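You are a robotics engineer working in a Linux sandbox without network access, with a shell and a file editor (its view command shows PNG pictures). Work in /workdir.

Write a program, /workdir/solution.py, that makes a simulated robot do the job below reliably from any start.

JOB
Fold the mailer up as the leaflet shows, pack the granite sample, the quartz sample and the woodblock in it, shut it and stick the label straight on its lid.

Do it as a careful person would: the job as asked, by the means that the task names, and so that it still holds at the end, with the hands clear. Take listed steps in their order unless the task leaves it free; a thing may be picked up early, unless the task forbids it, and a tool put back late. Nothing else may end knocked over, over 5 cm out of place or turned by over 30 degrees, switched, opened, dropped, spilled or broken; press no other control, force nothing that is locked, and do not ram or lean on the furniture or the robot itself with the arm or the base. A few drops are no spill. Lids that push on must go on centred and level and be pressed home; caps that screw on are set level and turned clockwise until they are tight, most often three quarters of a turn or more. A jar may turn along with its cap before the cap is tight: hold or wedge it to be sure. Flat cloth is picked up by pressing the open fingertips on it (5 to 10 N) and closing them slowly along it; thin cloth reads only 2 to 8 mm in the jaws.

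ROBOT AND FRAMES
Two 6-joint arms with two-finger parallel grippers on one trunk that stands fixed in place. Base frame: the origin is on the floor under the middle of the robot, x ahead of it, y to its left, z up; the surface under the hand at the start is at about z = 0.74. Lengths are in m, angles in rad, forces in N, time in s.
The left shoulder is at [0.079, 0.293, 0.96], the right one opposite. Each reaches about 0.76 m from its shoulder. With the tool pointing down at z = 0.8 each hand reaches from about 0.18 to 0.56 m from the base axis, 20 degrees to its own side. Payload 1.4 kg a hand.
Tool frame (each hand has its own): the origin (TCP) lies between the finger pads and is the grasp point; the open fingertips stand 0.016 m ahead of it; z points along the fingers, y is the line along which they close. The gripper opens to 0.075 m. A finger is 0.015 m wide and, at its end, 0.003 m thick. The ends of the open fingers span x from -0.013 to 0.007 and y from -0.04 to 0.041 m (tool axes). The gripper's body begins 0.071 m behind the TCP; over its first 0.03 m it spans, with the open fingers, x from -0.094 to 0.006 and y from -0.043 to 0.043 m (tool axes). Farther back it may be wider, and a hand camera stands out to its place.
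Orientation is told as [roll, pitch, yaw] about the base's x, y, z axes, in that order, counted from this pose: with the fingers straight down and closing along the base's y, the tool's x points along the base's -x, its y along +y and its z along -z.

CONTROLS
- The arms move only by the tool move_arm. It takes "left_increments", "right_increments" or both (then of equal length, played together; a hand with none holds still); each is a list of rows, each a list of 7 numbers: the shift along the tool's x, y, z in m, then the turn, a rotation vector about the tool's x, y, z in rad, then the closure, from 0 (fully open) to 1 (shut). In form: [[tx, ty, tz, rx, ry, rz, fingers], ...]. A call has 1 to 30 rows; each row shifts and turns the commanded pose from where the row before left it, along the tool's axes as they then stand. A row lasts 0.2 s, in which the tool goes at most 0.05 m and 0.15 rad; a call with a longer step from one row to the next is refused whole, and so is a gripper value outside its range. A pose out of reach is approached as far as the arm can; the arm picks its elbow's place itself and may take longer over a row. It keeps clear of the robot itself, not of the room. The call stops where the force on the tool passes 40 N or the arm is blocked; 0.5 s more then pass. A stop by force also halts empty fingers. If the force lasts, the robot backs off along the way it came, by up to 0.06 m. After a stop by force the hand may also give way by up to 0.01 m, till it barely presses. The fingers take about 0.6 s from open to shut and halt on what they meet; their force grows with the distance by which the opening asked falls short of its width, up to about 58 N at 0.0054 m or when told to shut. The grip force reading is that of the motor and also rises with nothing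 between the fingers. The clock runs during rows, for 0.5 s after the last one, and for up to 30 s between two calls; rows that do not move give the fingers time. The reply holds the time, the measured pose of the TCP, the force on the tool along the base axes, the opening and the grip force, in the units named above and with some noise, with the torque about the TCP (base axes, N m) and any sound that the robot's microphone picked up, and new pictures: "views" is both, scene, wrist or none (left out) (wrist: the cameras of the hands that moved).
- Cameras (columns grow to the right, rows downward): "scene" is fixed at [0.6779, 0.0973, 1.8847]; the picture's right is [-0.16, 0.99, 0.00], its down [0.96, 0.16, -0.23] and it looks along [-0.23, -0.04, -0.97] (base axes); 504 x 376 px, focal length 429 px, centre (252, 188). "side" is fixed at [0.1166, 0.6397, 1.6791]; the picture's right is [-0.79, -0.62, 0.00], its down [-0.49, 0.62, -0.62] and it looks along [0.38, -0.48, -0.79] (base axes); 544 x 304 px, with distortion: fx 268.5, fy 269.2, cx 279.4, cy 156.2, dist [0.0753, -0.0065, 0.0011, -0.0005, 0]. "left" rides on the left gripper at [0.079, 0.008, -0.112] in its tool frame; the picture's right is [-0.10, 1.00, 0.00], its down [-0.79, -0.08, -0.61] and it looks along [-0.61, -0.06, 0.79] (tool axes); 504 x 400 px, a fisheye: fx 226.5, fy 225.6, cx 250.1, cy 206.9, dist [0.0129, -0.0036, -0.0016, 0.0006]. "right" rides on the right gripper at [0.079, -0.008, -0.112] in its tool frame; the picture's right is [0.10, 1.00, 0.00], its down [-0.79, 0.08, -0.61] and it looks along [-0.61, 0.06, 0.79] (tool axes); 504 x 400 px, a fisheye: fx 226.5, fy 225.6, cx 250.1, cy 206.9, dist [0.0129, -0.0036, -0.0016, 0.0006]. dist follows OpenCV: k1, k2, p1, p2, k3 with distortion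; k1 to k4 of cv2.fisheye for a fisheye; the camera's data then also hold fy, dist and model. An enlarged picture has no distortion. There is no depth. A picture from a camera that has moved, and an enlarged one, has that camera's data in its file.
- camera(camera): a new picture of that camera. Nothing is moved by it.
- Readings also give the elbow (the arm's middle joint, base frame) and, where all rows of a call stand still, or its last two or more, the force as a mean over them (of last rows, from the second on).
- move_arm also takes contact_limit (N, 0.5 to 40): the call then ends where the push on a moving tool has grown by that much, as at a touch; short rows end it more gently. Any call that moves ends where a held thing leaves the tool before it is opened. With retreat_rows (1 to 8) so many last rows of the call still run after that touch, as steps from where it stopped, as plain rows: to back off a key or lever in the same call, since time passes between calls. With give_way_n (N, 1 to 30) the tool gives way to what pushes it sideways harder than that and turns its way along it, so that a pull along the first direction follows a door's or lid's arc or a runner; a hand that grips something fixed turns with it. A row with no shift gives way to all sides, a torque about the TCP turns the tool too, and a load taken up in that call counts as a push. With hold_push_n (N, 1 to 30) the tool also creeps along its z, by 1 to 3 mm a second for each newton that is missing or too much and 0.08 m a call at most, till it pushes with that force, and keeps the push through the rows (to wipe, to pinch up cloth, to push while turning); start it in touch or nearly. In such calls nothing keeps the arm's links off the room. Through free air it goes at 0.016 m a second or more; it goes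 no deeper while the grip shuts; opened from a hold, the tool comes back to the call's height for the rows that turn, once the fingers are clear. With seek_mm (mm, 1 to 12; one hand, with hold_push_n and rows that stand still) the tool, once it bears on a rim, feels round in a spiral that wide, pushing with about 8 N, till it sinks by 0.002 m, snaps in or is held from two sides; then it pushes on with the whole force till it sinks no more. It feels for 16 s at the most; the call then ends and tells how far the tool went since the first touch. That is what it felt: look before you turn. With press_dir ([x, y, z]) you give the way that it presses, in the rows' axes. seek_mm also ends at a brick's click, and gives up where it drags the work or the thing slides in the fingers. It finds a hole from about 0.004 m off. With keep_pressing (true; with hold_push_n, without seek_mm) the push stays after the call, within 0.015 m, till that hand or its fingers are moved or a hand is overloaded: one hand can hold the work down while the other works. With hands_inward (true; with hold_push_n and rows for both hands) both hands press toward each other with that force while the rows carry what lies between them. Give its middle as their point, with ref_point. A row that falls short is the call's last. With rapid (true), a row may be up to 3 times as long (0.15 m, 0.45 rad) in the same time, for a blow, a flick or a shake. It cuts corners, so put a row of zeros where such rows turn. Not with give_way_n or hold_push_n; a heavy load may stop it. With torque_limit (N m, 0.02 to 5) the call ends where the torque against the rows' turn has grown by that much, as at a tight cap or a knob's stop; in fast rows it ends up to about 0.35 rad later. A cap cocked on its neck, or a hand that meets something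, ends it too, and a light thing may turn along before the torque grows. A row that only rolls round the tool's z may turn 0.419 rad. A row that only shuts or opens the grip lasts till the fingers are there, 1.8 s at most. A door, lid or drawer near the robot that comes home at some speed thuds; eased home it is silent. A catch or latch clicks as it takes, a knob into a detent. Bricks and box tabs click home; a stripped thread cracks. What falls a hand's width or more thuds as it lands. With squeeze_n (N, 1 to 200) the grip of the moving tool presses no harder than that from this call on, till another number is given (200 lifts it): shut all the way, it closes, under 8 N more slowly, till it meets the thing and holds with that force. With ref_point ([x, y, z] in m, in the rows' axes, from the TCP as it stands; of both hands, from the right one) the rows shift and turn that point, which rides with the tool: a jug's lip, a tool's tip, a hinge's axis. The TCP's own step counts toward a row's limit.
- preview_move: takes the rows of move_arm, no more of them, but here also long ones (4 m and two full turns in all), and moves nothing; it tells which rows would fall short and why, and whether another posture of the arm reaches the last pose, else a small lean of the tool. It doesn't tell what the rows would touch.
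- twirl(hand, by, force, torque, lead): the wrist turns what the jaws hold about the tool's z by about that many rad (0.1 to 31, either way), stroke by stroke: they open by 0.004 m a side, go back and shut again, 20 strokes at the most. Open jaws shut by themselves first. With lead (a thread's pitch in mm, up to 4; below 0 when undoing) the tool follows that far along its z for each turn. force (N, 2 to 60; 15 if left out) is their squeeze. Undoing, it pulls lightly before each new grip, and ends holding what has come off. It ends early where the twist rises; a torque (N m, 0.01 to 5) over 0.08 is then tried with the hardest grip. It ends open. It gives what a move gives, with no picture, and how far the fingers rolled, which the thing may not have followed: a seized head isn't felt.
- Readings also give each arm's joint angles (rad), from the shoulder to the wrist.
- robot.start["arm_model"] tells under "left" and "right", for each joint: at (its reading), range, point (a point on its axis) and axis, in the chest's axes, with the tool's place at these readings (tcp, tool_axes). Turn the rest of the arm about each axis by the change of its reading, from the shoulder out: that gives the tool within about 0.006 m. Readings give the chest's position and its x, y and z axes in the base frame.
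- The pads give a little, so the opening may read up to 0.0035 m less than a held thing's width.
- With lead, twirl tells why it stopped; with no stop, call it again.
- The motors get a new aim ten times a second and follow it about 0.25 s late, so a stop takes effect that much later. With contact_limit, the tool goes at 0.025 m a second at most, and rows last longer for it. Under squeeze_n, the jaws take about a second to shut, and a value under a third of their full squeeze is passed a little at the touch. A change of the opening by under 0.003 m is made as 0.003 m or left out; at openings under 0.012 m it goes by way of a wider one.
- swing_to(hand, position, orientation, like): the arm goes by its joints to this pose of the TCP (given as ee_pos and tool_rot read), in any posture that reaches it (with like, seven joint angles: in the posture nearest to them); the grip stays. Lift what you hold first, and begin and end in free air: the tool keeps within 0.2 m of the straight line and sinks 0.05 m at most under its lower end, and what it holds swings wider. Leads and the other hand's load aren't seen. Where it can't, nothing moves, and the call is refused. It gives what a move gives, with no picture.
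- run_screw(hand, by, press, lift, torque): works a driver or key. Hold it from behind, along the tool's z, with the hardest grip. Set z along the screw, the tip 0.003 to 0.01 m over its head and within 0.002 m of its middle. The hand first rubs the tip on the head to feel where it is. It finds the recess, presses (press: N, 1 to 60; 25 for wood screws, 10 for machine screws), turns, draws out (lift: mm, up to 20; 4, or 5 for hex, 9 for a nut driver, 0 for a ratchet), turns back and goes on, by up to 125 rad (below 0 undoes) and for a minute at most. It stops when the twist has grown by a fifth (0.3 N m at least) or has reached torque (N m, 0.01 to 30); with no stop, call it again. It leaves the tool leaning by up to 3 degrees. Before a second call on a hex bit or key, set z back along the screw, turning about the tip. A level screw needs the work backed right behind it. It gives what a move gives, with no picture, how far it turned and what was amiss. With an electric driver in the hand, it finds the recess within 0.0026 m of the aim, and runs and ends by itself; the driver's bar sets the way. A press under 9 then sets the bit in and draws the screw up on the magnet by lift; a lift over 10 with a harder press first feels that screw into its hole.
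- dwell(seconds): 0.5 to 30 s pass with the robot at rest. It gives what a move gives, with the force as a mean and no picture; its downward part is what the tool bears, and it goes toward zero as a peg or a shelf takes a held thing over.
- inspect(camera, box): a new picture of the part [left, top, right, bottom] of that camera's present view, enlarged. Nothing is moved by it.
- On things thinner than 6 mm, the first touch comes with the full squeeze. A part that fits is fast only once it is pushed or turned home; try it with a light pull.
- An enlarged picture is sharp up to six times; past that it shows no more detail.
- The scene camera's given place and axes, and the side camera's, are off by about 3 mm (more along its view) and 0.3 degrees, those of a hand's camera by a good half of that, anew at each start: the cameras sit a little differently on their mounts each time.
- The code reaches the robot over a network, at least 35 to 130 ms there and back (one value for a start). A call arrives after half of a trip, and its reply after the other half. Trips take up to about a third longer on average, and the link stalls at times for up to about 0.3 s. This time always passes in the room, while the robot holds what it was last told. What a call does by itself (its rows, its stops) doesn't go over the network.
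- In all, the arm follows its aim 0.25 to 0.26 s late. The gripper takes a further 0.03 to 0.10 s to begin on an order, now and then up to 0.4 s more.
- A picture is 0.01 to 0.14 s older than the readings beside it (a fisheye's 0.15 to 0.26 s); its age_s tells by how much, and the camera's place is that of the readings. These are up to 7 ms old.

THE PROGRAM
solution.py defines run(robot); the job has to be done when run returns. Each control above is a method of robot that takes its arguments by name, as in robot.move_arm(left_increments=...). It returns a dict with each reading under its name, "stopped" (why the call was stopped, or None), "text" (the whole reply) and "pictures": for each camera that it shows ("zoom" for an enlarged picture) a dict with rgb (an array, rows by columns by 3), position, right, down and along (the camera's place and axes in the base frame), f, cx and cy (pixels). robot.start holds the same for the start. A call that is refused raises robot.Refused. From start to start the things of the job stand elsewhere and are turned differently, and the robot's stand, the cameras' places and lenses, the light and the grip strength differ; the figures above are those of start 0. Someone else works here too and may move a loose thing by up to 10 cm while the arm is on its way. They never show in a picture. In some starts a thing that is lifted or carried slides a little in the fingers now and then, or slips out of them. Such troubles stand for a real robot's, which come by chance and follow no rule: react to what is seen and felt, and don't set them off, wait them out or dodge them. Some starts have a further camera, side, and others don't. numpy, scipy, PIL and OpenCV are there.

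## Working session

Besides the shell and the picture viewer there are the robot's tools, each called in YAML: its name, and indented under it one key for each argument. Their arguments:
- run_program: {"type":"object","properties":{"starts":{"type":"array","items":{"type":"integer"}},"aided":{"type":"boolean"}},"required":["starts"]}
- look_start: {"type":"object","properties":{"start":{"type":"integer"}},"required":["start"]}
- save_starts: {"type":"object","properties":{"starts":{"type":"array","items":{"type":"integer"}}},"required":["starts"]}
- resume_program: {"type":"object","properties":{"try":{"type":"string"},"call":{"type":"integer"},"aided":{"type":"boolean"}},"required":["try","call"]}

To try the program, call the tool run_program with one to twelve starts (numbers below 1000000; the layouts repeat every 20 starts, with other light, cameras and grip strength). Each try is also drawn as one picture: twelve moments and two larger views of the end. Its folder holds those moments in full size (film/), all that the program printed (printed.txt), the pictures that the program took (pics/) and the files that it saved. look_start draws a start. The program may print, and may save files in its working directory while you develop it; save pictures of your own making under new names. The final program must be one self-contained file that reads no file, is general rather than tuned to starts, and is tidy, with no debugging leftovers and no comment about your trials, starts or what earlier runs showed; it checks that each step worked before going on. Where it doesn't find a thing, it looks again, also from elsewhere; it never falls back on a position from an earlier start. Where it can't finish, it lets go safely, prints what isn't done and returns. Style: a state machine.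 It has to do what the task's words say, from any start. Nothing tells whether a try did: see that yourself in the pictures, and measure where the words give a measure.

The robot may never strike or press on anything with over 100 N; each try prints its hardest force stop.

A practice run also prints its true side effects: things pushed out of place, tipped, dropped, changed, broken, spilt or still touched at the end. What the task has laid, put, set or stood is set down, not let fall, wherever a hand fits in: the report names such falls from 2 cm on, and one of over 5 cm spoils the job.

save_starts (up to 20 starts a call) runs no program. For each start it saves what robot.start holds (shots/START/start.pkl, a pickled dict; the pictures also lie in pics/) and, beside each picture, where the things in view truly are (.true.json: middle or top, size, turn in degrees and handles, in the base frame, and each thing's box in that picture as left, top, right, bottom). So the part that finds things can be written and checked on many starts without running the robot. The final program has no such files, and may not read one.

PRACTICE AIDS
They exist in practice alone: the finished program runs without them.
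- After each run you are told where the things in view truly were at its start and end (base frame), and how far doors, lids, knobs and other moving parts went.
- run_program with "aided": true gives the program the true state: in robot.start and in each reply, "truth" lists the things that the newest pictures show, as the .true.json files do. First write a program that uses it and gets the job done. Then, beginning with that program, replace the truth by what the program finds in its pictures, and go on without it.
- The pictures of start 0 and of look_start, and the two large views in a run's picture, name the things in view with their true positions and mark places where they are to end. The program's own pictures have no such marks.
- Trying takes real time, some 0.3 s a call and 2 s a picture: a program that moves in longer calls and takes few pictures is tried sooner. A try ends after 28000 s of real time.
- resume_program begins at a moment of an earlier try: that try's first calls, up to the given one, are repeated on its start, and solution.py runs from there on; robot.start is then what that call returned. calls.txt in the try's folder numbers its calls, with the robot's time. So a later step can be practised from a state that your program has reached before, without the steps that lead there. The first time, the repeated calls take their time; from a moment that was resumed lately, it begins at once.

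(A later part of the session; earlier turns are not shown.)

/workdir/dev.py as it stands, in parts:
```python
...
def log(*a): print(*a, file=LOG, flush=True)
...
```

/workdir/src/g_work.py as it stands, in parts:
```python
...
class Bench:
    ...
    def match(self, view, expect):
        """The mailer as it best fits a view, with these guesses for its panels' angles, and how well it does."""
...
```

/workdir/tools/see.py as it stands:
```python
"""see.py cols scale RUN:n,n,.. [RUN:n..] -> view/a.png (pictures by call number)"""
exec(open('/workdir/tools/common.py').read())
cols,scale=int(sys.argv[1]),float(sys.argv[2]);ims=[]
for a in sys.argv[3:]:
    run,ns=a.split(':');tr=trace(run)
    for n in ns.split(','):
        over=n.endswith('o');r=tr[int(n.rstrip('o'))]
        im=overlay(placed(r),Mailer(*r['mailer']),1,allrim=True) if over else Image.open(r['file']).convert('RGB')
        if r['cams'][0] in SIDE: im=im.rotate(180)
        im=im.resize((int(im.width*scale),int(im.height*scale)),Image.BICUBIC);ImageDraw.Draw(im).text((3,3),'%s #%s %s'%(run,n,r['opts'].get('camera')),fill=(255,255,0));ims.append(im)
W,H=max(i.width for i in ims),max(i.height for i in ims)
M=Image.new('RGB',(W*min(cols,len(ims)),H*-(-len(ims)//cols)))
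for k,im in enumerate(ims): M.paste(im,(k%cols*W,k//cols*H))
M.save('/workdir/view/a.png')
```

```bash
cd /workdir; for d in runs/065_*/; do echo $d; grep -E "^(== (first|second)_side|tipped|creased|rolling|rolled|pinched|slid down|slid on|let go|pressed [0-9]|   TEXT.*click)" $d/log.txt | awk '/== first_side/{f=1} f' | python3 -c "
import sys,re
n=0
for l in sys.stdin:
    l=l.rstrip()
    if l.startswith('=='): print('  ',l); n=0; continue
    n+=1
    if n>9: continue
    if 'TEXT' in l: print('     ',l.strip()); continue
    m=re.match(r'(.*?) #\d+ t(\d+) ([lr]) \[.*?\] d(\[.*?\]) F(\[.*?\]) w(\S+)',l)
    if not m: print('     ',l[:60]); continue
    h=m.group(3); a=dict(re.findall(r'(\w+)=(-?\d+)',l))
    print('      %-13s d%-14s F%-14s w%-8s o%s t%s i%s %s'%(m.group(1),m.group(4),m.group(5),m.group(6),a.get(h+'o'),a.get(h+'t'),a.get(h+'i'),l.split('|')[-1]))
"; done 2>&1 | grep -v "creased\|tipped" | cut -c1-130 | head -230
```

```text
runs/065_start141/
   == first_side #187 t390
      rolling       d[-2  3  4]     F[-2  1 -7]     w33.8/3   o85 t73 i57  pose err [-6.1 -1.2 -0.4] 2.0 tilt 0
      rolled        d[-4  0 -1]     F[ 0  0 -1]     w14.4/5   o90 t72 i102  pose err [-6.1 -1.2 -0.4] 2.0 tilt 0
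      pinched 13    d[-2 -2  0]     F[1 0 0]        w8.7/35   o90 t69 i111  pose err [-4.1 -0.3 -1.4] 1.0 tilt 0
      slid down 27  d[ 2 -7 -1]     F[  0   2 -30]  w8.7/35   o90 t70 i110  pose err [-4.1 -0.3 -0.4] 1.0 tilt 0
      slid on       d[ 1 -7 -1]     F[  1   2 -33]  w8.7/35   o90 t70 i110  pose err [-4.1 -0.3 -0.4] 1.0 tilt 0
      pinched 11    d[-2 -1  1]     F[1 0 0]        w8.7/24   o90 t69 i111  pose err [-4.1 -0.3 -0.4] 1.0 tilt 0
      slid down 27  d[ 1 -5 -1]     F[  0   0 -28]  w8.7/25   o90 t70 i110  pose err [-4.1 -0.3 -0.4] 1.0 tilt 0
runs/065_start143/
   == first_side #177 t377
      rolling       d[-3 -4 -1]     F[-1  1 -3]     w34.2/1   o89 t98 i31  pose err [-6.  -0.2  0.1] 0.7 tilt 0
      rolled        d[-8 -2  3]     F[-4  2 -6]     w21.0/50  o89 t93 i70  pose err [-6.  -0.2  0.1] 0.7 tilt 0
      pinched 13    d[-8 -1  2]     F[ 0  0 -1]     w19.1/13  o89 t85 i82  pose err [-6.  -0.2 -0.9] 0.7 tilt 0
      slid down 27  d[-8 -2 -4]     F[  1  -1 -24]  w19.2/13  o89 t84 i82  pose err [-6.  -0.2  0.1] 0.7 tilt 0
      slid on       d[ -8  -3 -10]  F[  1  -2 -29]  w19.6/15  o89 t84 i83  pose err [-6.  -0.2  0.1] 0.7 tilt 0
      pinched 11    d[-6 -1 -2]     F[1 0 1]        w18.7/11  o89 t81 i87  pose err [-6.  -0.2 -0.9] 0.7 tilt 0
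      slid down 23  d[-8 -1 -4]     F[  1   0 -21]  w18.8/12  o89 t80 i88  pose err [-6.  -0.2  0.1] 0.7 tilt 0
   == second_side #244 t479
      rolling       d[-5 -8 -7]     F[ 0  1 -2]     w33.9/0   o88 t95 i47  pose err [ 6.7 -3.4 -1.4] -1.8 tilt 0
      rolled        d[-3 -1  1]     F[-1  1 -1]     w16.2/0   o90 t70 i106  pose err [ 6.7 -3.4 -1.4] -1.8 tilt 0
      pinched 13    d[-4  0  0]     F[1 0 0]        w8.8/21   o90 t69 i111  pose err [ 6.7 -3.4 -1.4] -1.8 tilt 0
      TEXT #277 heard: click, click
      slid down 27  d[-4 -4 -4]     F[  1   0 -26]  w9.0/21   o90 t80 i100  pose err [ 6.7 -3.4 -0.4] -1.8 tilt 0
      pinched       d[-1  2  8]     F[ 1  4 -3]     w0.2/55   oNone tNone iNone pinched #420 t846 r [452 111  73] d[-1  2  8] F[ 1
runs/065_start145/
   == first_side #209 t452
      rolling       d[-2 -6  2]     F[-2  2 -3]     w33.7/1   o90 t100 i25  pose err [-3.9  4.1 -1.2] 0.6 tilt 0
      rolled        d[-6 -2  6]     F[-3  3 -7]     w21.6/46  o89 t98 i64  pose err [-3.9  4.1 -1.2] 0.6 tilt 0
      pinched 13    d[-7 -2  4]     F[ 0  0 -1]     w21.1/16  o89 t94 i69  pose err [-3.9  3.1 -2.2] 0.6 tilt 0
      slid down 27  d[-6 -5 -3]     F[  0   0 -25]  w21.1/15  o89 t93 i70  pose err [-3.9  3.1 -1.2] 0.6 tilt 0
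      slid on       d[-6 -5 -4]     F[  0  -1 -31]  w21.3/16  o89 t92 i70  pose err [-3.9  3.1 -1.2] 0.6 tilt 0
      pinched 11    d[-6 -1  1]     F[-1  0  0]     w21.1/15  o89 t91 i73  pose err [-3.9  3.1 -2.2] 0.6 tilt 0
      slid down 27  d[-6 -4  0]     F[  0  -1 -25]  w20.9/14  o89 t90 i74  pose err [-3.9  3.1 -1.2] 0.6 tilt 0
   == first_side #269 t570
      TEXT #270 heard: click, click
      rolling       d[  1 -14 -11]  F[-1  0 -1]     w34.0/0   o90 t85 i94  pose err [-6.1  7.4 -1.9] -3.1 tilt 0
      rolled        d[ 0 -4 -5]     F[1 0 0]        w16.0/0   o90 t85 i94  pose err [-6.1  7.4 -1.9] -3.1 tilt 0
      pinched 13    d[-2  0  1]     F[ 1 -1  0]     w9.2/22   o90 t85 i95  pose err [-5.2  6.4 -2.9] -2.1 tilt 0
      slid down 27  d[-2 -5 -3]     F[  1   1 -26]  w9.1/22   o90 t85 i95  pose err [-5.2  6.4 -1.9] -2.1 tilt 0
   == second_side #295 t614
      rolling       d[ -1 -13 -10]  F[ 0  1 -1]     w32.3/1   o88 t88 i58  pose err [ 1.   1.1 -3.8] -0.6 tilt 0
      rolled        d[-3 -8  2]     F[-1  1 -2]     w15.5/6   o89 t74 i99  pose err [ 2.   1.  -3.8] -0.6 tilt 0
      pinched 13    d[0 1 1]        F[-1  1  0]     w8.8/21   o90 t70 i110  pose err [ 1.   1.1 -3.8] -0.6 tilt 0
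      TEXT #328 heard: click, click
      slid down 27  d[ 2 -2 -3]     F[  0  -1 -25]  w9.0/22   o90 t80 i100  pose err [ 1.   1.1 -2.8] -0.6 tilt 0
      pinched       d[2 0 5]        F[ 0  0 -2]     w0.1/51   oNone tNone iNone pinched #477 t1002 r [257 171  76] d[2 0 5] F[ 0  
runs/065_start146/
   == first_side #288 t560
      rolling       d[-5 -6 -5]     F[ 0 -1 -3]     w33.9/1   o88 t98 i38  pose err [-8.1  0.6  1.2] 1.2 tilt 0
      rolled        d[-6 -2 -1]     F[1 1 1]        w14.3/6   o89 t72 i101  pose err [-9.1 -1.4  0.2] 1.2 tilt 0
      TEXT #312 heard: click, click
      pinched 13    d[-3  1  1]     F[1 0 0]        w9.0/28   o90 t80 i100  pose err [-8.1 -3.4  1.2] 3.2 tilt 0
      slid down 27  d[-2 -3 -3]     F[  0   0 -24]  w8.8/28   o90 t81 i100  pose err [-8.1 -3.4  1.2] 3.2 tilt 0
   == second_side #323 t616
      rolling       d[-3 -2 -2]     F[-3  1 -6]     w33.7/2   o90 t99 i30  pose err [3.8 0.  1.5] -0.3 tilt 0
      rolled        d[-1  0  1]     F[ 0 -1  0]     w16.3/0   o90 t70 i106  pose err [ 3.8 -1.   0.5] -0.3 tilt 0
      pinched 13    d[-3  0  0]     F[0 0 0]        w9.0/10   o90 t69 i111  pose err [ 3.8 -1.   0.5] -0.3 tilt 0
      TEXT #358 heard: click, click
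      slid down 22  d[ -1  -5 -16]  F[  2  -3 -15]  w9.2/11   o90 t86 i95  pose err [ 3.8 -1.   1.5] -0.3 tilt 0
runs/065_start150/
   == first_side #279 t553
      rolling       d[-5 -5 -4]     F[ 0  1 -1]     w35.0/1   o90 t93 i39  pose err [-6.8  2.2  0.5] -0.7 tilt 0
      rolled        d[-6 -5 -4]     F[ 0  2 -6]     w17.0/12  o90 t75 i95  pose err [-6.8  2.2  0.5] -0.7 tilt 0
      pinched 13    d[-3 -5 -5]     F[ 1  1 -2]     w9.1/10   o90 t70 i110  pose err [-6.8  2.2  0.5] -0.7 tilt 0
      TEXT #301 heard: click, click
      slid down 23  d[ -3  -8 -11]  F[  1   0 -21]  w9.1/11   o90 t82 i98  pose err [-6.8  2.2  0.5] -0.7 tilt 0
   == second_side #310 t603
      rolling       d[-7 -3  0]     F[-1  0 -5]     w34.3/1   o89 t98 i30  pose err [6.3 1.4 0.2] -1.4 tilt 0
      rolled        d[-3 -1  0]     F[0 0 0]        w16.1/0   o90 t70 i105  pose err [ 5.3  2.4 -0.8] -0.4 tilt 0
      pinched 13    d[-3 -2 -1]     F[1 0 0]        w8.9/16   o90 t69 i111  pose err [ 4.3  2.4 -0.8] -0.4 tilt 0
      TEXT #342 heard: click, click
      slid down 27  d[ -6  -6 -13]  F[  3  -1 -19]  w9.1/18   o90 t83 i98  pose err [4.3 2.4 0.2] -0.4 tilt 0
      pinched       d[0 2 8]        F[ 0 -1  0]     w0.5/21   oNone tNone iNone pinched #493 t981 r [220 123  74] d[0 2 8] F[ 0 -1
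runs/065_start151/
   == first_side #211 t429
      rolling       d[  9 -15 -11]  F[-2  0 -2]     w33.5/0   o86 t17 iNone  pose err [-29.4   2.1  -0.3] -2.9 tilt 0
      rolled        d[ 7 -8 -3]     F[-1  0 -1]     w17.2/0   o90 t23 i2  pose err [-29.4   2.1  -0.3] -2.9 tilt 0
      pinched 13    d[ 3 -2  0]     F[0 0 0]        w0.0/8    o90 t22 i2  pose err [-29.4   2.1  -0.3] -2.9 tilt 0
      let go 14     d[2 2 1]        F[0 0 0]        w30.0/0   o90 t22 i2  pose err [-29.4   2.1  -0.3] -2.9 tilt 0
      rolling       d[  7 -15 -12]  F[-1  0  0]     w33.5/0   o89 t19 i2  pose err [-29.4   2.1  -0.3] -2.9 tilt 0
      rolled        d[ 4 -4 -2]     F[-1  1 -2]     w15.6/0   o90 t22 i2  pose err [-29.4   2.1  -0.3] -2.9 tilt 0
runs/065_start152/
   == first_side #209 t435
      rolling       d[-2 -4  2]     F[-2  2 -4]     w32.5/3   o90 t99 i22  pose err [-3.2  3.5  0.9] -0.7 tilt 0
      rolled        d[-5  0  6]     F[-2  1 -6]     w19.8/26  o89 t91 i72  pose err [-3.2  3.5  0.9] -0.7 tilt 0
      pinched 13    d[-6  0  5]     F[0 0 0]        w17.7/16  o89 t83 i84  pose err [-3.2  3.5 -0.1] -0.7 tilt 0
      slid down 27  d[-7  0 -2]     F[  1   0 -21]  w17.7/16  o89 t83 i84  pose err [-3.2  3.5  0.9] -0.7 tilt 0
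      slid on       d[-5 -3 -8]     F[  0  -1 -28]  w17.7/15  o89 t82 i85  pose err [-3.2  3.5  0.9] -0.7 tilt 0
      pinched 11    d[-4  1  2]     F[ 0 -2  1]     w16.9/11  o89 t80 i89  pose err [-3.2  2.5 -0.1] -0.7 tilt 0
      slid down 24  d[-6  3  0]     F[  0  -2 -19]  w16.9/11  o89 t80 i89  pose err [-3.2  2.5  0.9] -0.7 tilt 0
   == second_side #274 t536
      rolling       d[-1 -8 -7]     F[-1  1 -2]     w34.3/1   o87 t68 i74  pose err [ 4.2  3.2 -0.9] -1.3 tilt 0
      rolled        d[-4 -5 -1]     F[ 0  1 -1]     w16.9/9   o90 t74 i97  pose err [ 4.2  3.2 -0.9] -1.3 tilt 0
      pinched 13    d[ 0 -4 -3]     F[1 0 0]        w9.1/15   o90 t70 i110  pose err [ 4.2  3.2 -0.9] -1.3 tilt 0
      TEXT #305 heard: click, click
      slid down 27  d[-3 -9 -6]     F[  2   0 -23]  w9.1/16   o90 t82 i99  pose err [4.2 3.2 0.1] -1.3 tilt 0
      pinched       d[0 3 9]        F[ 0  1 -2]     w0.3/50   oNone tNone iNone pinched #456 t897 r [340  75  74] d[0 3 9] F[ 0  1
runs/065_start154/
   == first_side #235 t478
      rolling       d[-4 -6 -5]     F[-1  0 -5]     w33.7/1   o88 t98 i36  pose err [-5.4 -0.7  0.7] 1.5 tilt 0
      rolled        d[-8 -4  0]     F[-3  2 -5]     w21.5/40  o89 t92 i71  pose err [-5.4 -0.7  0.7] 1.5 tilt 0
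      pinched 13    d[-7 -4 -1]     F[0 0 0]        w18.2/13  o89 t81 i87  pose err [-5.4 -0.7 -0.3] 1.5 tilt 0
      slid down 27  d[-5 -7 -6]     F[  1  -1 -26]  w18.5/15  o89 t81 i87  pose err [-5.4 -0.7  0.7] 1.5 tilt 0
      slid on       d[ -7  -8 -17]  F[  2  -4 -25]  w20.8/13  o89 t80 i88  pose err [-5.4 -0.7  0.7] 1.5 tilt 0
      pinched 11    d[-2 -7 -7]     F[ 1 -1  3]     w14.9/7   o90 t72 i102  pose err [-0.4 -0.9 -4.3] 1.5 tilt 3
      slid down 15  d[-1 -8 -7]     F[  1  -1 -15]  w13.9/7   o90 t70 i104  pose err [-0.3  0.1  0.7] 0.5 tilt 0
   == second_side #348 t654
      rolling       d[-7 -3  0]     F[-1  0 -4]     w33.0/1   o88 t99 i33  pose err [10.6 -5.  -1.9] -2.0 tilt 0
      TEXT #375 heard: click, click
      rolled        d[-1 -1  0]     F[ 0 -1 -1]     w16.2/0   o90 t80 i99  pose err [ 8.6 -4.8 -1.9] -1.0 tilt 0
      pinched 13    d[-4 -1 -1]     F[1 0 0]        w8.9/25   o90 t82 i99  pose err [ 7.6 -4.8 -1.9] -1.0 tilt 0
      slid down 27  d[-5 -6 -5]     F[  1   1 -25]  w8.9/25   o90 t82 i99  pose err [ 7.6 -4.8 -0.9] -1.0 tilt 0
      pinched       d[0 1 9]        F[ 0  0 -1]     w0.3/57   oNone tNone iNone pinched #549 t1060 r [384 125  74] d[0 1 9] F[ 0  
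runs/065_start155/
   == first_side #211 t435
      rolling       d[-2 -7 -2]     F[-2  2 -4]     w33.6/2   o90 t99 i27  pose err [-3.1  3.7 -0. ] 0.2 tilt 0
      rolled        d[-6 -4  5]     F[-3  3 -8]     w19.9/49  o89 t94 i68  pose err [-3.1  3.7 -0. ] 0.2 tilt 0
      pinched 13    d[-5 -4  3]     F[-1  1 -4]     w19.9/14  o89 t92 i71  pose err [-3.1  2.7 -0. ] 0.2 tilt 0
      slid down 27  d[-5 -7 -2]     F[ -1   1 -28]  w19.9/14  o89 t92 i72  pose err [-3.1  2.7 -0. ] 0.2 tilt 0
      slid on       d[-6 -8 -4]     F[  0   0 -32]  w20.2/16  o89 t91 i73  pose err [-3.1  2.7 -0. ] 0.2 tilt 0
      pinched 11    d[-5 -4  1]     F[-1  2 -2]     w20.0/14  o89 t90 i74  pose err [-3.1  2.7 -0. ] 0.2 tilt 0
      slid down 27  d[-6 -7 -2]     F[ -1   0 -28]  w19.9/14  o89 t89 i75  pose err [-3.1  2.7 -0. ] 0.2 tilt 0
   == second_side #268 t524
      rolling       d[-8 -2  2]     F[-1 -1 -3]     w33.6/1   o90 t99 i28  pose err [ 7.3  1.8 -0.1] -0.3 tilt 0
      rolled        d[-12   0   6]  F[-2  0 -4]     w21.0/46  o89 t96 i65  pose err [ 7.3  1.8 -1.1] -0.3 tilt 0
      pinched 13    d[-11   0   5]  F[ 0  1 -3]     w19.8/14  o89 t90 i75  pose err [ 7.3  1.8 -1.1] -0.3 tilt 0
      slid down 27  d[-13  -3  -3]  F[  0   0 -25]  w19.8/14  o89 t89 i75  pose err [ 7.3  1.8 -0.1] -0.3 tilt 0
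      slid on       d[-14  -3  -7]  F[  0   0 -31]  w20.2/16  o89 t89 i76  pose err [ 7.3  1.8 -0.1] -0.3 tilt 0
      pinched 11    d[-11   0   2]  F[0 0 0]        w19.3/11  o89 t86 i80  pose err [ 7.3  1.8 -1.1] -0.3 tilt 0
      slid down 24  d[-13  -2   0]  F[  1  -1 -21]  w19.2/11  o89 t85 i81  pose err [ 7.3  1.8 -0.1] -0.3 tilt 0
   == second_side #323 t612
      TEXT #340 heard: click, click
      rolling       d[  2 -14 -13]  F[-1  0  0]     w33.6/0   o90 t88 i91  pose err [-0.8  5.9 -1.2] -0.6 tilt 0
      rolled        d[ 3 -2 -3]     F[0 0 0]        w15.6/0   o90 t88 i91  pose err [-0.8  5.9 -1.2] -0.6 tilt 0
      pinched 13    d[ 2 -3 -2]     F[1 0 0]        w8.9/31   o90 t88 i92  pose err [-0.8  5.9 -1.2] -0.6 tilt 0
      slid down 27  d[ 0 -7 -4]     F[  0   0 -27]  w8.9/32   o90 t88 i92  pose err [-0.8  5.9 -0.2] -0.6 tilt 0
      pinched       d[ 0  2 10]     F[ 0 -1  0]     w0.4/26   oNone tNone iNone pinched #537 t1062 r [241 268  72] d[ 0  2 10] F[ 
runs/065_start156/
   == first_side #240 t493
      rolling       d[-5 -2 -1]     F[ 0  0 -4]     w34.2/1   o90 t99 i28  pose err [-5.4 -0.6  0.7] 0.3 tilt 0
      rolled        d[-8 -2  1]     F[-3  2 -8]     w21.6/34  o89 t93 i70  pose err [-5.4 -0.6  0.7] 0.3 tilt 0
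      pinched 13    d[-7 -2  0]     F[ 0  1 -3]     w16.9/12  o89 t78 i91  pose err [-5.4 -0.6  0.7] 0.3 tilt 0
      slid down 25  d[-6 -3 -6]     F[  1  -1 -24]  w17.3/14  o89 t78 i92  pose err [-5.4 -0.6  0.7] 0.3 tilt 0
      slid on       d[ -5  -6 -19]  F[  2  -4 -22]  w15.8/10  o90 t72 i102  pose err [-5.4 -0.6  0.7] 0.3 tilt 0
      pinched 11    d[ 3 -6 -5]     F[0 0 0]        w9.0/12   o90 t79 i101  pose err [ 0.6 -1.1 -2.3] 0.3 tilt 1
      TEXT #270 heard: click, click
   == second_side #279 t555
      rolling       d[-2 -5 -1]     F[-2  2 -5]     w33.1/1   o90 t100 i30  pose err [ 1.5  1.5 -0.7] 0.3 tilt 0
      rolled        d[-6 -2  7]     F[-2  1 -5]     w21.2/34  o89 t95 i68  pose err [ 1.5  1.5 -1.7] 0.3 tilt 0
      pinched 13    d[-6 -2  5]     F[ 0  0 -2]     w19.1/12  o89 t86 i80  pose err [ 1.5  1.5 -1.7] 0.3 tilt 0
      slid down 26  d[-4 -4 -2]     F[  1  -1 -24]  w19.4/14  o89 t85 i81  pose err [ 1.5  1.5 -0.7] 0.3 tilt 0
   == second_side #316 t622
      rolling       d[  3 -11 -14]  F[-3  1 -2]     w33.8/0   o87 t70 i76  pose err [-1.3  3.1 -2. ] -0.1 tilt 0
      rolled        d[ 1 -7 -5]     F[0 1 2]        w15.1/4   o90 t71 i103  pose err [-1.3  3.1 -2. ] -0.1 tilt 0
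      pinched 13    d[ 1 -2 -2]     F[-1  1  0]     w9.0/16   o90 t79 i101  pose err [-1.3  3.1 -2. ] -0.1 tilt 0
      TEXT #344 heard: click, click
   == second_side #354 t696
      pinched       d[-1  0  2]     F[ 0 -1  0]     w0.4/57   oNone tNone iNone pinched #506 t1032 r [383 -27  78] d[-1  0  2] F[ 
runs/065_start157/
   == first_side #218 t452
      rolling       d[-4  0  2]     F[-1  0 -3]     w33.8/1   o90 t72 i56  pose err [-5.2  1.3  0.1] 0.3 tilt 0
      rolled        d[-4  0  0]     F[1 0 0]        w15.2/1   o89 t72 i101  pose err [-5.2  1.3  0.1] 0.3 tilt 0
      pinched 13    d[-2 -1 -1]     F[ 1 -1  0]     w8.8/21   o90 t69 i111  pose err [-5.2  2.3 -0.9] -0.7 tilt 0
      slid down 27  d[-2 -6 -6]     F[  1   0 -24]  w9.0/22   o90 t70 i110  pose err [-5.2  2.3  0.1] -0.7 tilt 0
      slid on       d[ -2  -8 -19]  F[  2  -3 -24]  w9.0/22   o90 t72 i108  pose err [-5.2  2.3  0.1] -0.7 tilt 0
      pinched 11    d[-2  0  1]     F[1 0 0]        w8.8/27   o90 t72 i108  pose err [-4.2  1.2 -0.9] 0.3 tilt 0
      slid down 27  d[-1 -3 -1]     F[  1   0 -25]  w8.8/28   o90 t72 i108  pose err [-4.2  1.2  0.1] 0.3 tilt 0
   == second_side #281 t549
      rolling       d[-2 -9 -6]     F[-1  2 -1]     w33.6/1   o90 t99 i36  pose err [ 1.9  2.4 -0.6] 0.4 tilt 0
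      rolled        d[-6 -3  3]     F[ 0  0 -3]     w24.4/10  o90 t98 i62  pose err [ 1.9  2.4 -1.6] 0.4 tilt 0
      pinched 13    d[-6 -3  2]     F[ 0  0 -1]     w23.2/14  o89 t97 i65  pose err [ 1.9  2.4 -1.6] 0.4 tilt 0
      slid down 27  d[-8 -5 -4]     F[  1  -1 -24]  w23.6/15  o89 t96 i66  pose err [ 1.9  2.4 -0.6] 0.4 tilt 0
      slid on       d[ -8 -10 -22]  F[  2  -3 -26]  w25.2/10  o89 t86 i80  pose err [ 1.9  2.4 -0.6] 0.4 tilt 0
      pinched 11    d[-1 -6 -6]     F[1 0 0]        w14.4/6   o90 t71 i103  pose err [ 0.9  2.4 -2.6] -0.6 tilt 1
      slid down 13  d[-2 -7 -8]     F[  0   0 -13]  w12.6/9   o90 t70 i107  pose err [ 0.9  2.4 -0.6] 0.4 tilt 0
runs/065_start158/
   == first_side #204 t432
      rolling       d[-2 -2  2]     F[-2  2 -5]     w33.8/1   o87 t89 i37  pose err [-5.5  0.2  0.4] 0.6 tilt 0
      rolled        d[-8  0  3]     F[-2  1 -3]     w20.9/32  o89 t91 i72  pose err [-5.5  0.2  0.4] 0.6 tilt 0
      pinched 13    d[-6  0  2]     F[ 0  0 -1]     w15.1/12  o90 t75 i96  pose err [-5.5  0.2  0.4] 0.6 tilt 0
      slid down 26  d[-4 -3 -5]     F[  0  -1 -25]  w15.8/16  o89 t75 i96  pose err [-5.5  0.2  0.4] 0.6 tilt 0
      slid on       d[ -4  -4 -18]  F[  2  -4 -24]  w16.6/14  o89 t73 i99  pose err [-5.5  0.2  0.4] 0.6 tilt 0
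      pinched 11    d[-3 -3 -4]     F[0 0 2]        w13.3/8   o90 t70 i106  pose err [-3.5  1.2 -6.6] -0.4 tilt 4
      slid down 18  d[ -2  -6 -12]  F[  1  -2 -12]  w11.9/7   o90 t70 i108  pose err [-3.5  3.2  0.4] -1.4 tilt 0
   == second_side #265 t529
      rolling       d[-2  2 18]     F[ -8   5 -16]  w33.1/0   o77 t90 i17  pose err [14.9  0.5  0.5] 0.9 tilt 0
      rolled        d[-16   1   4]  F[ 0 -1 -2]     w18.4/18  o89 t82 i85  pose err [14.9  0.5 -0.5] 0.9 tilt 0
      pinched 13    d[-14   1   3]  F[2 0 0]        w14.0/9   o89 t73 i100  pose err [13.9  0.5 -0.5] 0.9 tilt 0
      slid down 19  d[-19   1   1]  F[  2  -1 -15]  w13.7/10  o89 t72 i101  pose err [13.9  0.5  0.5] 0.9 tilt 0
      slid on       d[-19  -2  -9]  F[  3  -1 -22]  w14.0/13  o90 t72 i102  pose err [13.9  0.5  0.5] 0.9 tilt 0
      pinched 11    d[-9  0  2]     F[2 0 0]        w9.0/23   o90 t70 i110  pose err [ 9.9  2.6 -0.5] 0.9 tilt 0
      slid down 27  d[-13  -2  -1]  F[  3   0 -22]  w9.0/23   o90 t72 i108  pose err [9.9 2.6 0.5] 0.9 tilt 0
```

```bash
cd /workdir; python3 tools/see.py 3 1 065_start151:213,215,217,233 2>&1 | tail -2; ls runs/065_start151/pics | sed -n 1,400p | grep -E "^2(1|2)" | head -20
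```

```text
214_left.json
214_left.png
220_left.json
220_left.png
224_left.json
224_left.png
```

```bash
cd /workdir; python3 - <<'E'
import re,glob
for d in sorted(glob.glob('runs/065_*')):
    side=None
    for l in open(d+'/log.txt'):
        l=l.rstrip()
        if l.startswith('== '):
            side=l.split()[1]
            if side in('first_side','second_side'): print(d[-3:],l); n=0
            continue
        if side not in('first_side','second_side'): continue
        if 'look' in l and n==0 and ('lo ' in l or 'ro ' in l): print('    ',l.strip()[:110])
        if 'TEXT' in l and n<4: print('     ',l.strip()[:90])
        if not l.startswith(('stood #','tipped','embraced','creasing')): continue
        n+=1
        if n>4: continue
        m=re.match(r'(.*?) #\d+ t(\d+) ([lr]) (\[.*?\]) d(\[.*?\]) F(\[.*?\]) w(\S+)',l)
        h=m.group(3); a=dict(re.findall(r'(\w+)=(-?\d+)',l))
        f=lambda s:','.join(s[1:-1].split())
        print('      %-9s %-11s d%-11s F%-10s w%-8s o%s t%s i%s fe%s %s'%(m.group(1),f(m.group(4)),f(m.group(5)),f(m.group(6)),m.group(7),a.get(h+'o'),a.get(h+'t'),a.get(h+'i'),a.get(h+'fe'),l.split('|')[-1][9:].replace('tilt 0','')))
E
```

```text
141 == first_side #187 t390
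     look #189 left n=252 back 92/92 lo 36/? rbe 85/88 ro 41/36 pose err [ 2.1  4.5 -0.4] 1.0 tilt 0
      stood     81,-12,112  d0,0,-2      F-2,0,0     w70.3/0   o80 t44 i8 feNone  [ 2.1  3.5 -1.4] 1.0 
      tipped    79,-12,79   d-5,-2,-1    F1,-1,-3    w70.7/1   o78 t77 i14 fe88  [ 2.1  3.5 -0.4] 0.0 
      TEXT #194 stopped in row 7 (left hand): the held thing left the tool; the commanded pose i
      embraced  85,-12,73   d7,4,0       F-5,0,-4    w29.6/1   o78 t72 i25 fe88  [-5.1 -1.3 -0.4] 2.0 
      creasing  87,-12,62   d6,6,7       F-10,3,-15  w27.7/12  o80 t76 i27 fe88  [-5.1 -1.3 -0.4] 2.0 
143 == first_side #177 t377
     look #179 left n=160 back 91/91 lo 39/? ro 42/38 pose err [-1.9  3.8  0.1] -0.3 tilt 0
      stood     83,-12,113  d-2,-2,0     F-2,0,0     w69.8/0   o84 t38 i3 feNone  [-1.9  3.8  0.1] -0.3 
      tipped    79,-12,79   d0,-7,-7     F1,-1,-2    w70.0/0   o77 t87 i10 fe88  [-1.9  3.8  0.1] -0.3 
      TEXT #184 stopped in row 7 (left hand): the held thing left the tool; the commanded pose i
      embraced  85,-12,73   d0,-2,-2     F-1,-1,-3   w30.7/1   o87 t74 i17 fe89  [-6.  -0.2  0.1] 0.7 
      creasing  87,-12,62   d0,-1,-1     F-3,0,-7    w24.5/2   o88 t98 i25 fe89  [-6.  -0.2  0.1] 0.7 
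143 == second_side #244 t479
     look #253 right n=167 back 93/90 lt 90/80 li 90/99 ro 31/? pose err [ 1.7  2.6 -0.4] 0.2 tilt 0
      stood     84,-12,113  d-3,1,1      F-1,-2,0    w70.3/0   o83 t39 i4 fe89  [ 1.7  2.6 -1.4] 0.2 
      tipped    79,-12,79   d2,-4,-8     F0,-1,-2    w70.4/1   o70 t96 i10 fe88  [ 1.7  2.6 -0.4] 0.2 
      TEXT #258 stopped in row 7 (right hand): the held thing left the tool; the commanded pose 
      embraced  85,-12,73   d-1,0,-1     F-2,-1,-2   w30.8/2   o85 t78 i17 fe89  [ 7.7 -1.4 -1.4] -1.8 
      TEXT #262 stopped in row 6 (right hand): the held thing left the tool; the commanded pose 
      creasing  87,-12,62   d-4,1,0      F-2,-1,-8   w25.0/12  o87 t82 i54 fe89  [ 6.7 -3.4 -0.4] -1.8 
145 == first_side #209 t452
     look #211 left n=153 back 92/90 lo 39/? pose err [-3.9  4.1 -1.2] 0.6 tilt 0
      stood     94,-12,116  d-2,-1,2     F-1,0,0     w69.9/0   o85 t22 i4 feNone  [-3.9  4.1 -1.2] 0.6 
      tipped    79,-12,79   d-4,-5,1     F1,0,-4     w70.1/1   o90 t59 i11 fe90  [-3.9  4.1 -1.2] 0.6 
      embraced  85,-12,73   d-2,-7,-1    F-1,1,-4    w31.4/0   o90 t77 i6 fe90  [-3.9  4.1 -1.2] 0.6 
      creasing  87,-12,62   d-1,-6,1     F-5,2,-10   w23.9/10  o90 t100 i16 fe90  [-3.9  4.1 -1.2] 0.6 
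145 == first_side #269 t570
      TEXT #270 heard: click, click
     look #271 left n=186 back 91/90 lo 87/? ro 42/38 pose err [ 0.8  5.2 -2.9] -1.1 tilt 0
      embraced  85,-12,73   d-2,-15,-12  F1,1,0      w30.2/0   o90 t81 i98 fe90  [-5.1  7.4 -1.9] -3.1 
      creasing  87,-12,62   d-5,-13,-3   F-3,2,-11   w27.0/10  o90 t85 i95 fe90  [-5.1  7.4 -1.9] -3.1 
145 == second_side #295 t614
     look #304 right n=292 back 90/90 lt 90/85 li 90/94 ro 36/? pose err [ 0.1  3.1 -2.8] 0.4 tilt 0
      stood     82,-12,112  d-2,0,1      F-1,-1,-1   w70.1/0   o85 t38 i3 fe89  [ 0.1  3.1 -3.8] 0.4 
      tipped    79,-12,79   d1,-6,-8     F1,0,-3     w70.4/1   o74 t95 i10 fe88  [ 0.1  3.1 -3.8] 0.4 
      TEXT #309 stopped in row 7 (right hand): the held thing left the tool; the commanded pose 
      embraced  85,-12,73   d3,-4,-3     F-3,1,-7    w29.3/2   o85 t67 i52 fe89  [ 1.   1.1 -2.8] -0.6 
      creasing  87,-12,62   d0,-4,-2     F-5,2,-9    w26.7/9   o88 t95 i46 fe89  [ 1.   1.1 -2.8] -0.6 
146 == first_side #288 t560
     look #290 left n=163 back 95/90 lo 37/? rfe 82/85 rbe 84/88 ro 44/41 pose err [-4.2  3.6  1.2] 0.2 tilt 0
      stood     84,-12,113  d-4,0,0      F-1,0,0     w70.2/0   o84 t36 i4 feNone  [-4.2  3.6  1.2] 0.2 
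      tipped    79,-12,79   d-5,-7,-5    F-1,0,-3    w70.4/0   o90 t69 i9 fe90  [-4.2  3.6  1.2] 0.2 
      embraced  85,-12,73   d-1,-9,-8    F-3,1,-3    w29.0/3   o90 t95 i7 fe90  [-4.2  3.6  1.2] 0.2 
      TEXT #297 stopped in row 6 (left hand): the held thing left the tool; the commanded pose i
      creasing  87,-12,62   d-4,-4,-4    F1,-1,-6    w25.3/10  o89 t98 i35 fe89  [-8.1  0.6  1.2] 1.2 
146 == second_side #323 t616
     look #336 right n=185 back 95/? lt 90/81 li 90/98 ro 38/? pose err [1.7 2.  0.5] -0.3 tilt 0
      stood     96,-12,116  d-3,-1,1     F-2,2,0     w69.7/0   o86 t18 i4 feNone  [1.7 2.  0.5] -0.3 
      tipped    79,-12,79   d-1,-3,-2    F-1,-1,-4   w70.0/1   o90 t57 i11 fe90  [1.7 2.  1.5] -0.3 
      embraced  85,-12,73   d-2,-4,0     F-1,1,-4    w31.0/2   o90 t64 i8 fe90  [1.7 2.  1.5] -0.3 
      TEXT #343 stopped in row 4 (right hand): the held thing left the tool; the commanded pose 
      creasing  87,-12,62   d-1,1,0      F0,-1,-6    w26.0/2   o89 t98 i9 fe89  [3.8 0.  1.5] -0.3 
150 == first_side #279 t553
     look #281 left n=132 back 95/90 lo 36/? rbe 84/88 ro 41/37 pose err [-4.8  5.3  0.5] -0.7 tilt 0
      stood     85,-12,113  d-1,1,2      F-1,1,-1    w69.8/0   o82 t34 i4 feNone  [-4.8  5.3  0.5] -0.7 
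      tipped    79,-12,79   d-3,-8,-2    F2,1,-4     w70.1/1   o90 t63 i9 fe90  [-4.8  5.3  0.5] -0.7 
      embraced  85,-12,73   d-3,-8,-2    F0,1,-3     w30.5/2   o90 t75 i7 fe92  [-4.8  5.3  0.5] -0.7 
      TEXT #288 stopped in row 4 (left hand): the held thing left the tool; the commanded pose i
      creasing  87,-12,62   d-3,0,3      F-1,-2,-8   w26.6/3   o90 t88 i20 fe91  [-6.8  2.2  0.5] -0.7 
150 == second_side #310 t603
     look #320 right n=240 back 90/? lt 90/82 li 90/97 ro 37/? pose err [1.2 5.3 0.2] -0.4 tilt 0
      stood     82,-12,112  d-3,0,2      F-1,0,0     w69.6/0   o82 t40 i3 fe89  [ 1.2  5.3 -0.8] -0.4 
      tipped    79,-12,79   d3,-5,-9     F0,-1,-2    w69.6/0   o73 t95 i10 fe88  [ 1.2  5.3 -0.8] -0.4 
      TEXT #325 stopped in row 7 (right hand): the held thing left the tool; the commanded pose 
      embraced  85,-12,73   d-1,-1,0     F-1,-1,-3   w30.5/2   o86 t78 i12 fe89  [ 6.3  1.4 -0.8] -1.4 
      creasing  87,-12,62   d-5,0,1      F-2,-1,-8   w25.7/3   o89 t99 i23 fe89  [6.3 1.4 0.2] -1.4 
151 == first_side #211 t429
     look #213 left n=126 back 94/92 lo 40/? rbe 84/88 ro 42/38 pose err [-5.4  2.  -0.3] 0.1 tilt 0
      stood     96,-12,116  d45,2,-5     F-9,0,-2    w69.0/0   oNone t18 i4 feNone  [-15.4  -0.9  -3.3] 0.1 tilt 2
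      tipped    79,-12,79   d2,-12,-7    F-3,1,-4    w69.8/1   o85 t22 iNone fe89  [-29.4   2.1  -0.3] -2.9 
      embraced  85,-12,73   d0,-15,-13   F0,-1,0     w30.0/0   o85 t22 iNone fe89  [-29.4   2.1  -0.3] -2.9 
      creasing  87,-12,62   d5,-26,-28   F0,0,0      w26.9/0   o85 t22 iNone fe89  [-29.4   2.1  -0.3] -2.9 
152 == first_side #209 t435
     look #211 left n=191 back 92/89 lo 41/? ro 42/38 pose err [-2.2  3.5  0.9] 0.3 tilt 0
      stood     93,-12,116  d-4,-2,1     F-1,1,1     w70.2/0   o85 t23 i4 feNone  [-3.2  3.5  0.9] 0.3 
      tipped    79,-12,79   d-5,-5,2     F2,1,-5     w70.5/1   o90 t55 i11 fe90  [-3.2  3.5  0.9] -0.7 
      embraced  85,-12,73   d-1,-6,-1    F-2,-1,-2   w31.2/1   o90 t70 i6 fe90  [-3.2  3.5  0.9] -0.7 
      creasing  87,-12,62   d0,-5,1      F-3,-1,-8   w27.0/2   o90 t90 i12 fe90  [-3.2  3.5  0.9] -0.7 
152 == second_side #274 t536
     look #283 right n=205 back 90/? lt 90/80 li 90/99 ro 37/? pose err [ 1.3  5.2 -0.9] -0.3 tilt 0
      stood     85,-12,113  d-3,-2,1     F-1,2,1     w69.9/0   o84 t36 i3 fe89  [ 1.3  5.2 -0.9] -0.3 
      tipped    79,-12,79   d2,-5,-7     F0,-1,-2    w70.2/0   o73 t93 i10 fe88  [1.3 5.2 0.1] -0.3 
      TEXT #288 stopped in row 7 (right hand): the held thing left the tool; the commanded pose 
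      embraced  85,-12,73   d5,-2,-5     F-6,2,-8    w29.9/8   o80 t41 i82 fe89  [3.2 3.2 0.1] -1.3 
      creasing  87,-12,62   d0,-2,-1     F-5,1,-10   w26.3/9   o85 t41 i97 fe89  [4.2 3.2 0.1] -1.3 
154 == first_side #235 t478
     look #237 left n=187 back 94/91 lo 40/? pose err [-1.2  3.1  0.7] 0.5 tilt 0
      stood     81,-12,112  d-4,0,1      F0,0,0      w70.0/0   o85 t36 i3 feNone  [-1.1  4.1  0.7] 0.5 
      tipped    79,-12,79   d-1,-6,-6    F0,-1,-2    w70.0/1   o80 t80 i10 fe88  [-1.1  4.1  0.7] 0.5 
      TEXT #242 stopped in row 7 (left hand): the held thing left the tool; the commanded pose i
      embraced  85,-12,73   d-1,-4,-2    F-2,0,-5    w29.0/2   o90 t78 i6 fe90  [-3.2  2.2  0.7] 0.5 
      TEXT #246 stopped in row 6 (left hand): the held thing left the tool; the commanded pose i
      creasing  87,-12,62   d-2,0,-3     F-1,-1,-6   w26.1/2   o88 t98 i27 fe90  [-5.4 -0.7  0.7] 1.5 
154 == second_side #348 t654
     look #355 right n=253 back 90/? lt 90/80 li 90/99 ro 38/? pose err [ 2.   3.5 -1.9] 0.0 tilt 0
      stood     82,-12,112  d-3,-1,1     F0,1,0      w69.6/0   o84 t38 i3 fe89  [ 2.   3.5 -1.9] 0.0 
      tipped    79,-12,79   d2,-7,-8     F0,1,-3     w69.6/1   o74 t94 i10 fe88  [ 2.   3.5 -1.9] 0.0 
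      TEXT #360 stopped in row 7 (right hand): the held thing left the tool; the commanded pose 
      embraced  85,-12,73   d0,0,0       F-2,-2,-2   w30.4/1   o84 t77 i17 fe89  [ 7.8 -0.8 -1.9] -1.0 
      TEXT #364 stopped in row 6 (right hand): the held thing left the tool; the commanded pose 
      TEXT #366 stopped in row 2 (right hand): the held thing left the tool; the commanded pose 
      creasing  87,-12,62   d-5,6,3      F-1,-1,-7   w25.7/2   o87 t92 i25 fe89  [10.5 -6.  -0.9] -2.0 
155 == first_side #211 t435
     look #213 left n=186 back 92/90 lo 40/? rbe 84/88 pose err [-2.1  4.8 -0. ] 0.2 tilt 0
      stood     83,-12,113  d-3,-1,0     F0,1,-1     w70.0/0   o84 t37 i3 feNone  [-2.1  4.8 -0. ] 0.2 
      tipped    79,-12,79   d0,-5,-9     F0,-1,-1    w70.1/0   o73 t89 i10 fe87  [-2.1  4.8 -0. ] 0.2 
      TEXT #218 stopped in row 7 (left hand): the held thing left the tool; the commanded pose i
      embraced  85,-12,73   d1,-4,-6     F0,-1,-2    w28.7/2   o88 t79 i17 fe89  [-3.1  3.7 -0. ] 0.2 
      creasing  87,-12,62   d-1,-3,-4    F-2,-1,-6   w26.0/2   o90 t99 i21 fe90  [-3.1  3.7 -0. ] 0.2 
155 == second_side #268 t524
     look #275 right n=258 back 90/90 lt 90/81 li 90/98 ro 38/? pose err [ 3.3  4.7 -1.1] 0.7 tilt 0
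      stood     83,-12,112  d-5,0,1      F-1,1,-1    w69.8/0   o82 t41 i4 fe89  [ 3.3  4.7 -0.1] 0.7 
      tipped    79,-12,79   d3,-5,-8     F-1,0,-4    w70.0/0   o64 t97 i10 fe88  [ 3.3  4.7 -0.1] 0.7 
      TEXT #280 stopped in row 7 (right hand): the held thing left the tool; the commanded pose 
      embraced  85,-12,73   d3,0,-2      F-1,-1,-1   w30.0/2   o77 t82 i20 fe88  [ 7.3  1.8 -1.1] -0.3 
      creasing  87,-12,62   d-1,1,5      F-4,1,-8    w26.2/5   o82 t85 i27 fe89  [ 7.3  1.8 -0.1] -0.3 
155 == second_side #323 t612
     look #333 right n=51 back 89/88 lt 90/81 li 90/98 ro -2/? rt 19/78 pose err [-0.8  4.9 -0.2] -0.6 tilt 0
      stood     91,-12,115  d-7,1,3      F-1,0,0     w69.8/0   o90 t78 i101 feNone  [-0.8  4.9 -1.2] -0.6 
      tipped    79,-12,79   d8,-17,-22   F1,0,-1     w69.8/0   o90 t79 i100 fe90  [-0.8  4.9 -1.2] -0.6 
      embraced  85,-12,73   d2,-13,-13   F0,0,0      w31.0/0   o90 t80 i100 fe90  [-0.8  5.9 -1.2] -0.6 
      TEXT #340 heard: click, click
      creasing  87,-12,62   d-1,-11,-5   F-5,2,-13   w27.6/22  o90 t88 i91 fe90  [-0.8  5.9 -0.2] -0.6 
156 == first_side #240 t493
     look #242 left n=221 back 91/89 lo 36/? rbe 84/88 pose err [-3.1  2.2  0.7] -0.7 tilt 0
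      stood     83,-12,113  d-3,-1,2     F0,1,0      w69.8/0   o84 t34 i4 feNone  [-3.1  2.2  0.7] -0.7 
      tipped    79,-12,79   d-4,-7,1     F2,0,-3     w70.2/1   o90 t59 i9 fe90  [-3.1  2.2  0.7] -0.7 
      embraced  85,-12,73   d-1,-7,-3    F-2,0,-4    w29.5/4   o90 t82 i7 fe90  [-3.1  2.2  0.7] -0.7 
      TEXT #249 stopped in row 3 (left hand): the held thing left the tool; the commanded pose i
      creasing  87,-12,62   d-3,-2,1     F-2,0,-8    w26.3/2   o90 t96 i12 fe90  [-5.3  0.4  0.7] 0.3 
156 == second_side #279 t555
     look #286 right n=274 back 89/90 lt 90/82 li 90/98 ro 30/? pose err [ 0.6  2.6 -0.7] 0.3 tilt 0
      stood     92,-12,115  d-3,-2,1     F-1,1,1     w69.8/0   o87 t23 i4 feNone  [ 0.5  1.6 -1.7] 0.3 
      tipped    79,-12,79   d-3,-3,1     F1,-2,-3    w70.2/1   o88 t64 i11 fe89  [ 0.5  1.6 -0.7] 0.3 
      embraced  85,-12,73   d2,-5,-6     F-2,0,-2    w28.8/3   o88 t90 i13 fe89  [ 0.6  2.6 -1.7] 0.3 
      creasing  87,-12,62   d0,-3,1      F-5,1,-9    w25.6/4   o90 t100 i18 fe90  [ 1.6  2.5 -0.7] 0.3 
156 == second_side #316 t622
     look #322 right n=199 back 89/89 lt 90/82 li 90/98 ro 86/? rt 88/70 pose err [-3.2  4.3 -2. ] 0.9 tilt 0
      embraced  85,-12,73   d3,-5,-10    F-1,-1,0    w30.2/1   o88 t62 i66 fe89  [-1.3  3.1 -2. ] -0.1 
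      creasing  87,-12,62   d2,-6,-5     F-5,3,-10   w28.1/16  o87 t71 i69 fe89  [-1.3  3.1 -1. ] -0.1 
      TEXT #333 stopped in row 12 (right hand): the held thing left the tool; the commanded pose
      TEXT #337 stopped in row 3 (right hand): the held thing left the tool; the commanded pose 
      TEXT #340 stopped in row 1 (right hand): the held thing left the tool; the commanded pose 
      TEXT #344 heard: click, click
      TEXT #344 stopped in row 10 (right hand): the force on the tool passed its limit at 40 N (
156 == second_side #354 t696
157 == first_side #218 t452
     look #220 left n=196 back 94/91 lo 43/? ro 43/39 pose err [-5.2  2.3  0.1] 0.3 tilt 0
      stood     97,-12,116  d-3,-2,0     F-1,2,0     w69.6/0   o84 t19 i5 feNone  [-5.2  2.3  0.1] 0.3 
      tipped    79,-12,79   d2,-5,-3     F-3,0,-6    w69.8/1   o90 t55 i13 fe90  [-5.2  2.3  0.1] 0.3 
      embraced  85,-12,73   d-1,-4,0     F-3,0,-5    w30.8/1   o90 t62 i11 fe90  [-5.2  2.3  0.1] 0.3 
      creasing  87,-12,62   d-1,-2,6     F-7,2,-11   w26.0/2   o90 t69 i22 fe90  [-5.2  1.3  0.1] 0.3 
157 == second_side #281 t549
     look #288 right n=230 back 90/90 lt 90/80 li 90/99 ro 39/? pose err [ 1.9  2.4 -1.6] 0.4 tilt 0
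      stood     82,-12,112  d-4,-1,0     F-1,1,0     w69.6/0   o83 t42 i3 fe89  [ 1.9  2.4 -1.6] 0.4 
      tipped    79,-12,79   d2,-8,-10    F0,0,-3     w69.6/1   o74 t95 i10 fe88  [ 1.9  2.4 -1.6] 0.4 
      embraced  85,-12,73   d2,-10,-10   F-3,0,-2    w42.0/7   o78 t92 i13 fe89  [ 1.9  2.4 -0.6] 0.4 
      creasing  87,-12,62   d1,-9,-1     F-5,3,-11   w36.8/8   o79 t81 i31 fe89  [ 1.9  2.4 -0.6] 0.4 
158 == first_side #204 t432
     look #206 left n=190 back 94/91 lo 40/? ro 42/33 pose err [-3.5  2.2  0.4] 0.6 tilt 0
      stood     84,-12,113  d-2,-1,2     F-1,0,-1    w70.6/0   o81 t38 i4 feNone  [-3.5  2.2 -0.6] -0.4 
      tipped    79,-12,79   d1,-6,-6     F0,-1,-2    w70.6/0   o73 t87 i10 fe87  [-3.5  2.2  0.4] -0.4 
      TEXT #211 stopped in row 7 (left hand): the held thing left the tool; the commanded pose i
      embraced  85,-12,73   d4,-4,-4     F-5,1,-5    w29.5/1   o82 t89 i6 fe88  [-5.5  0.2  0.4] 0.6 
      creasing  87,-12,62   d2,-3,2      F-8,3,-13   w27.7/10  o84 t90 i14 fe90  [-5.5  0.2  0.4] 0.6 
158 == second_side #265 t529
     look #274 right n=193 back 90/90 lt 90/80 li 90/99 ro 40/? pose err [11.9  1.6  0.5] 0.9 tilt 0
      stood     83,-12,113  d-5,2,3      F0,-1,0     w69.8/0   o76 t42 i4 feNone  [11.9  1.6 -0.5] 0.9 
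      tipped    79,-12,79   d2,-6,-8     F1,0,-3     w69.8/0   o66 t94 i10 fe88  [11.9  1.6 -0.5] 0.9 
      embraced  85,-12,73   d2,-4,-3     F-1,0,-3    w31.0/1   o70 t95 i7 fe88  [13.9  0.5  0.5] 0.9 
      creasing  87,-12,62   d0,-3,5      F-7,3,-12   w27.0/16  o72 t97 i8 fe90  [13.9  0.5  0.5] 0.9 
```

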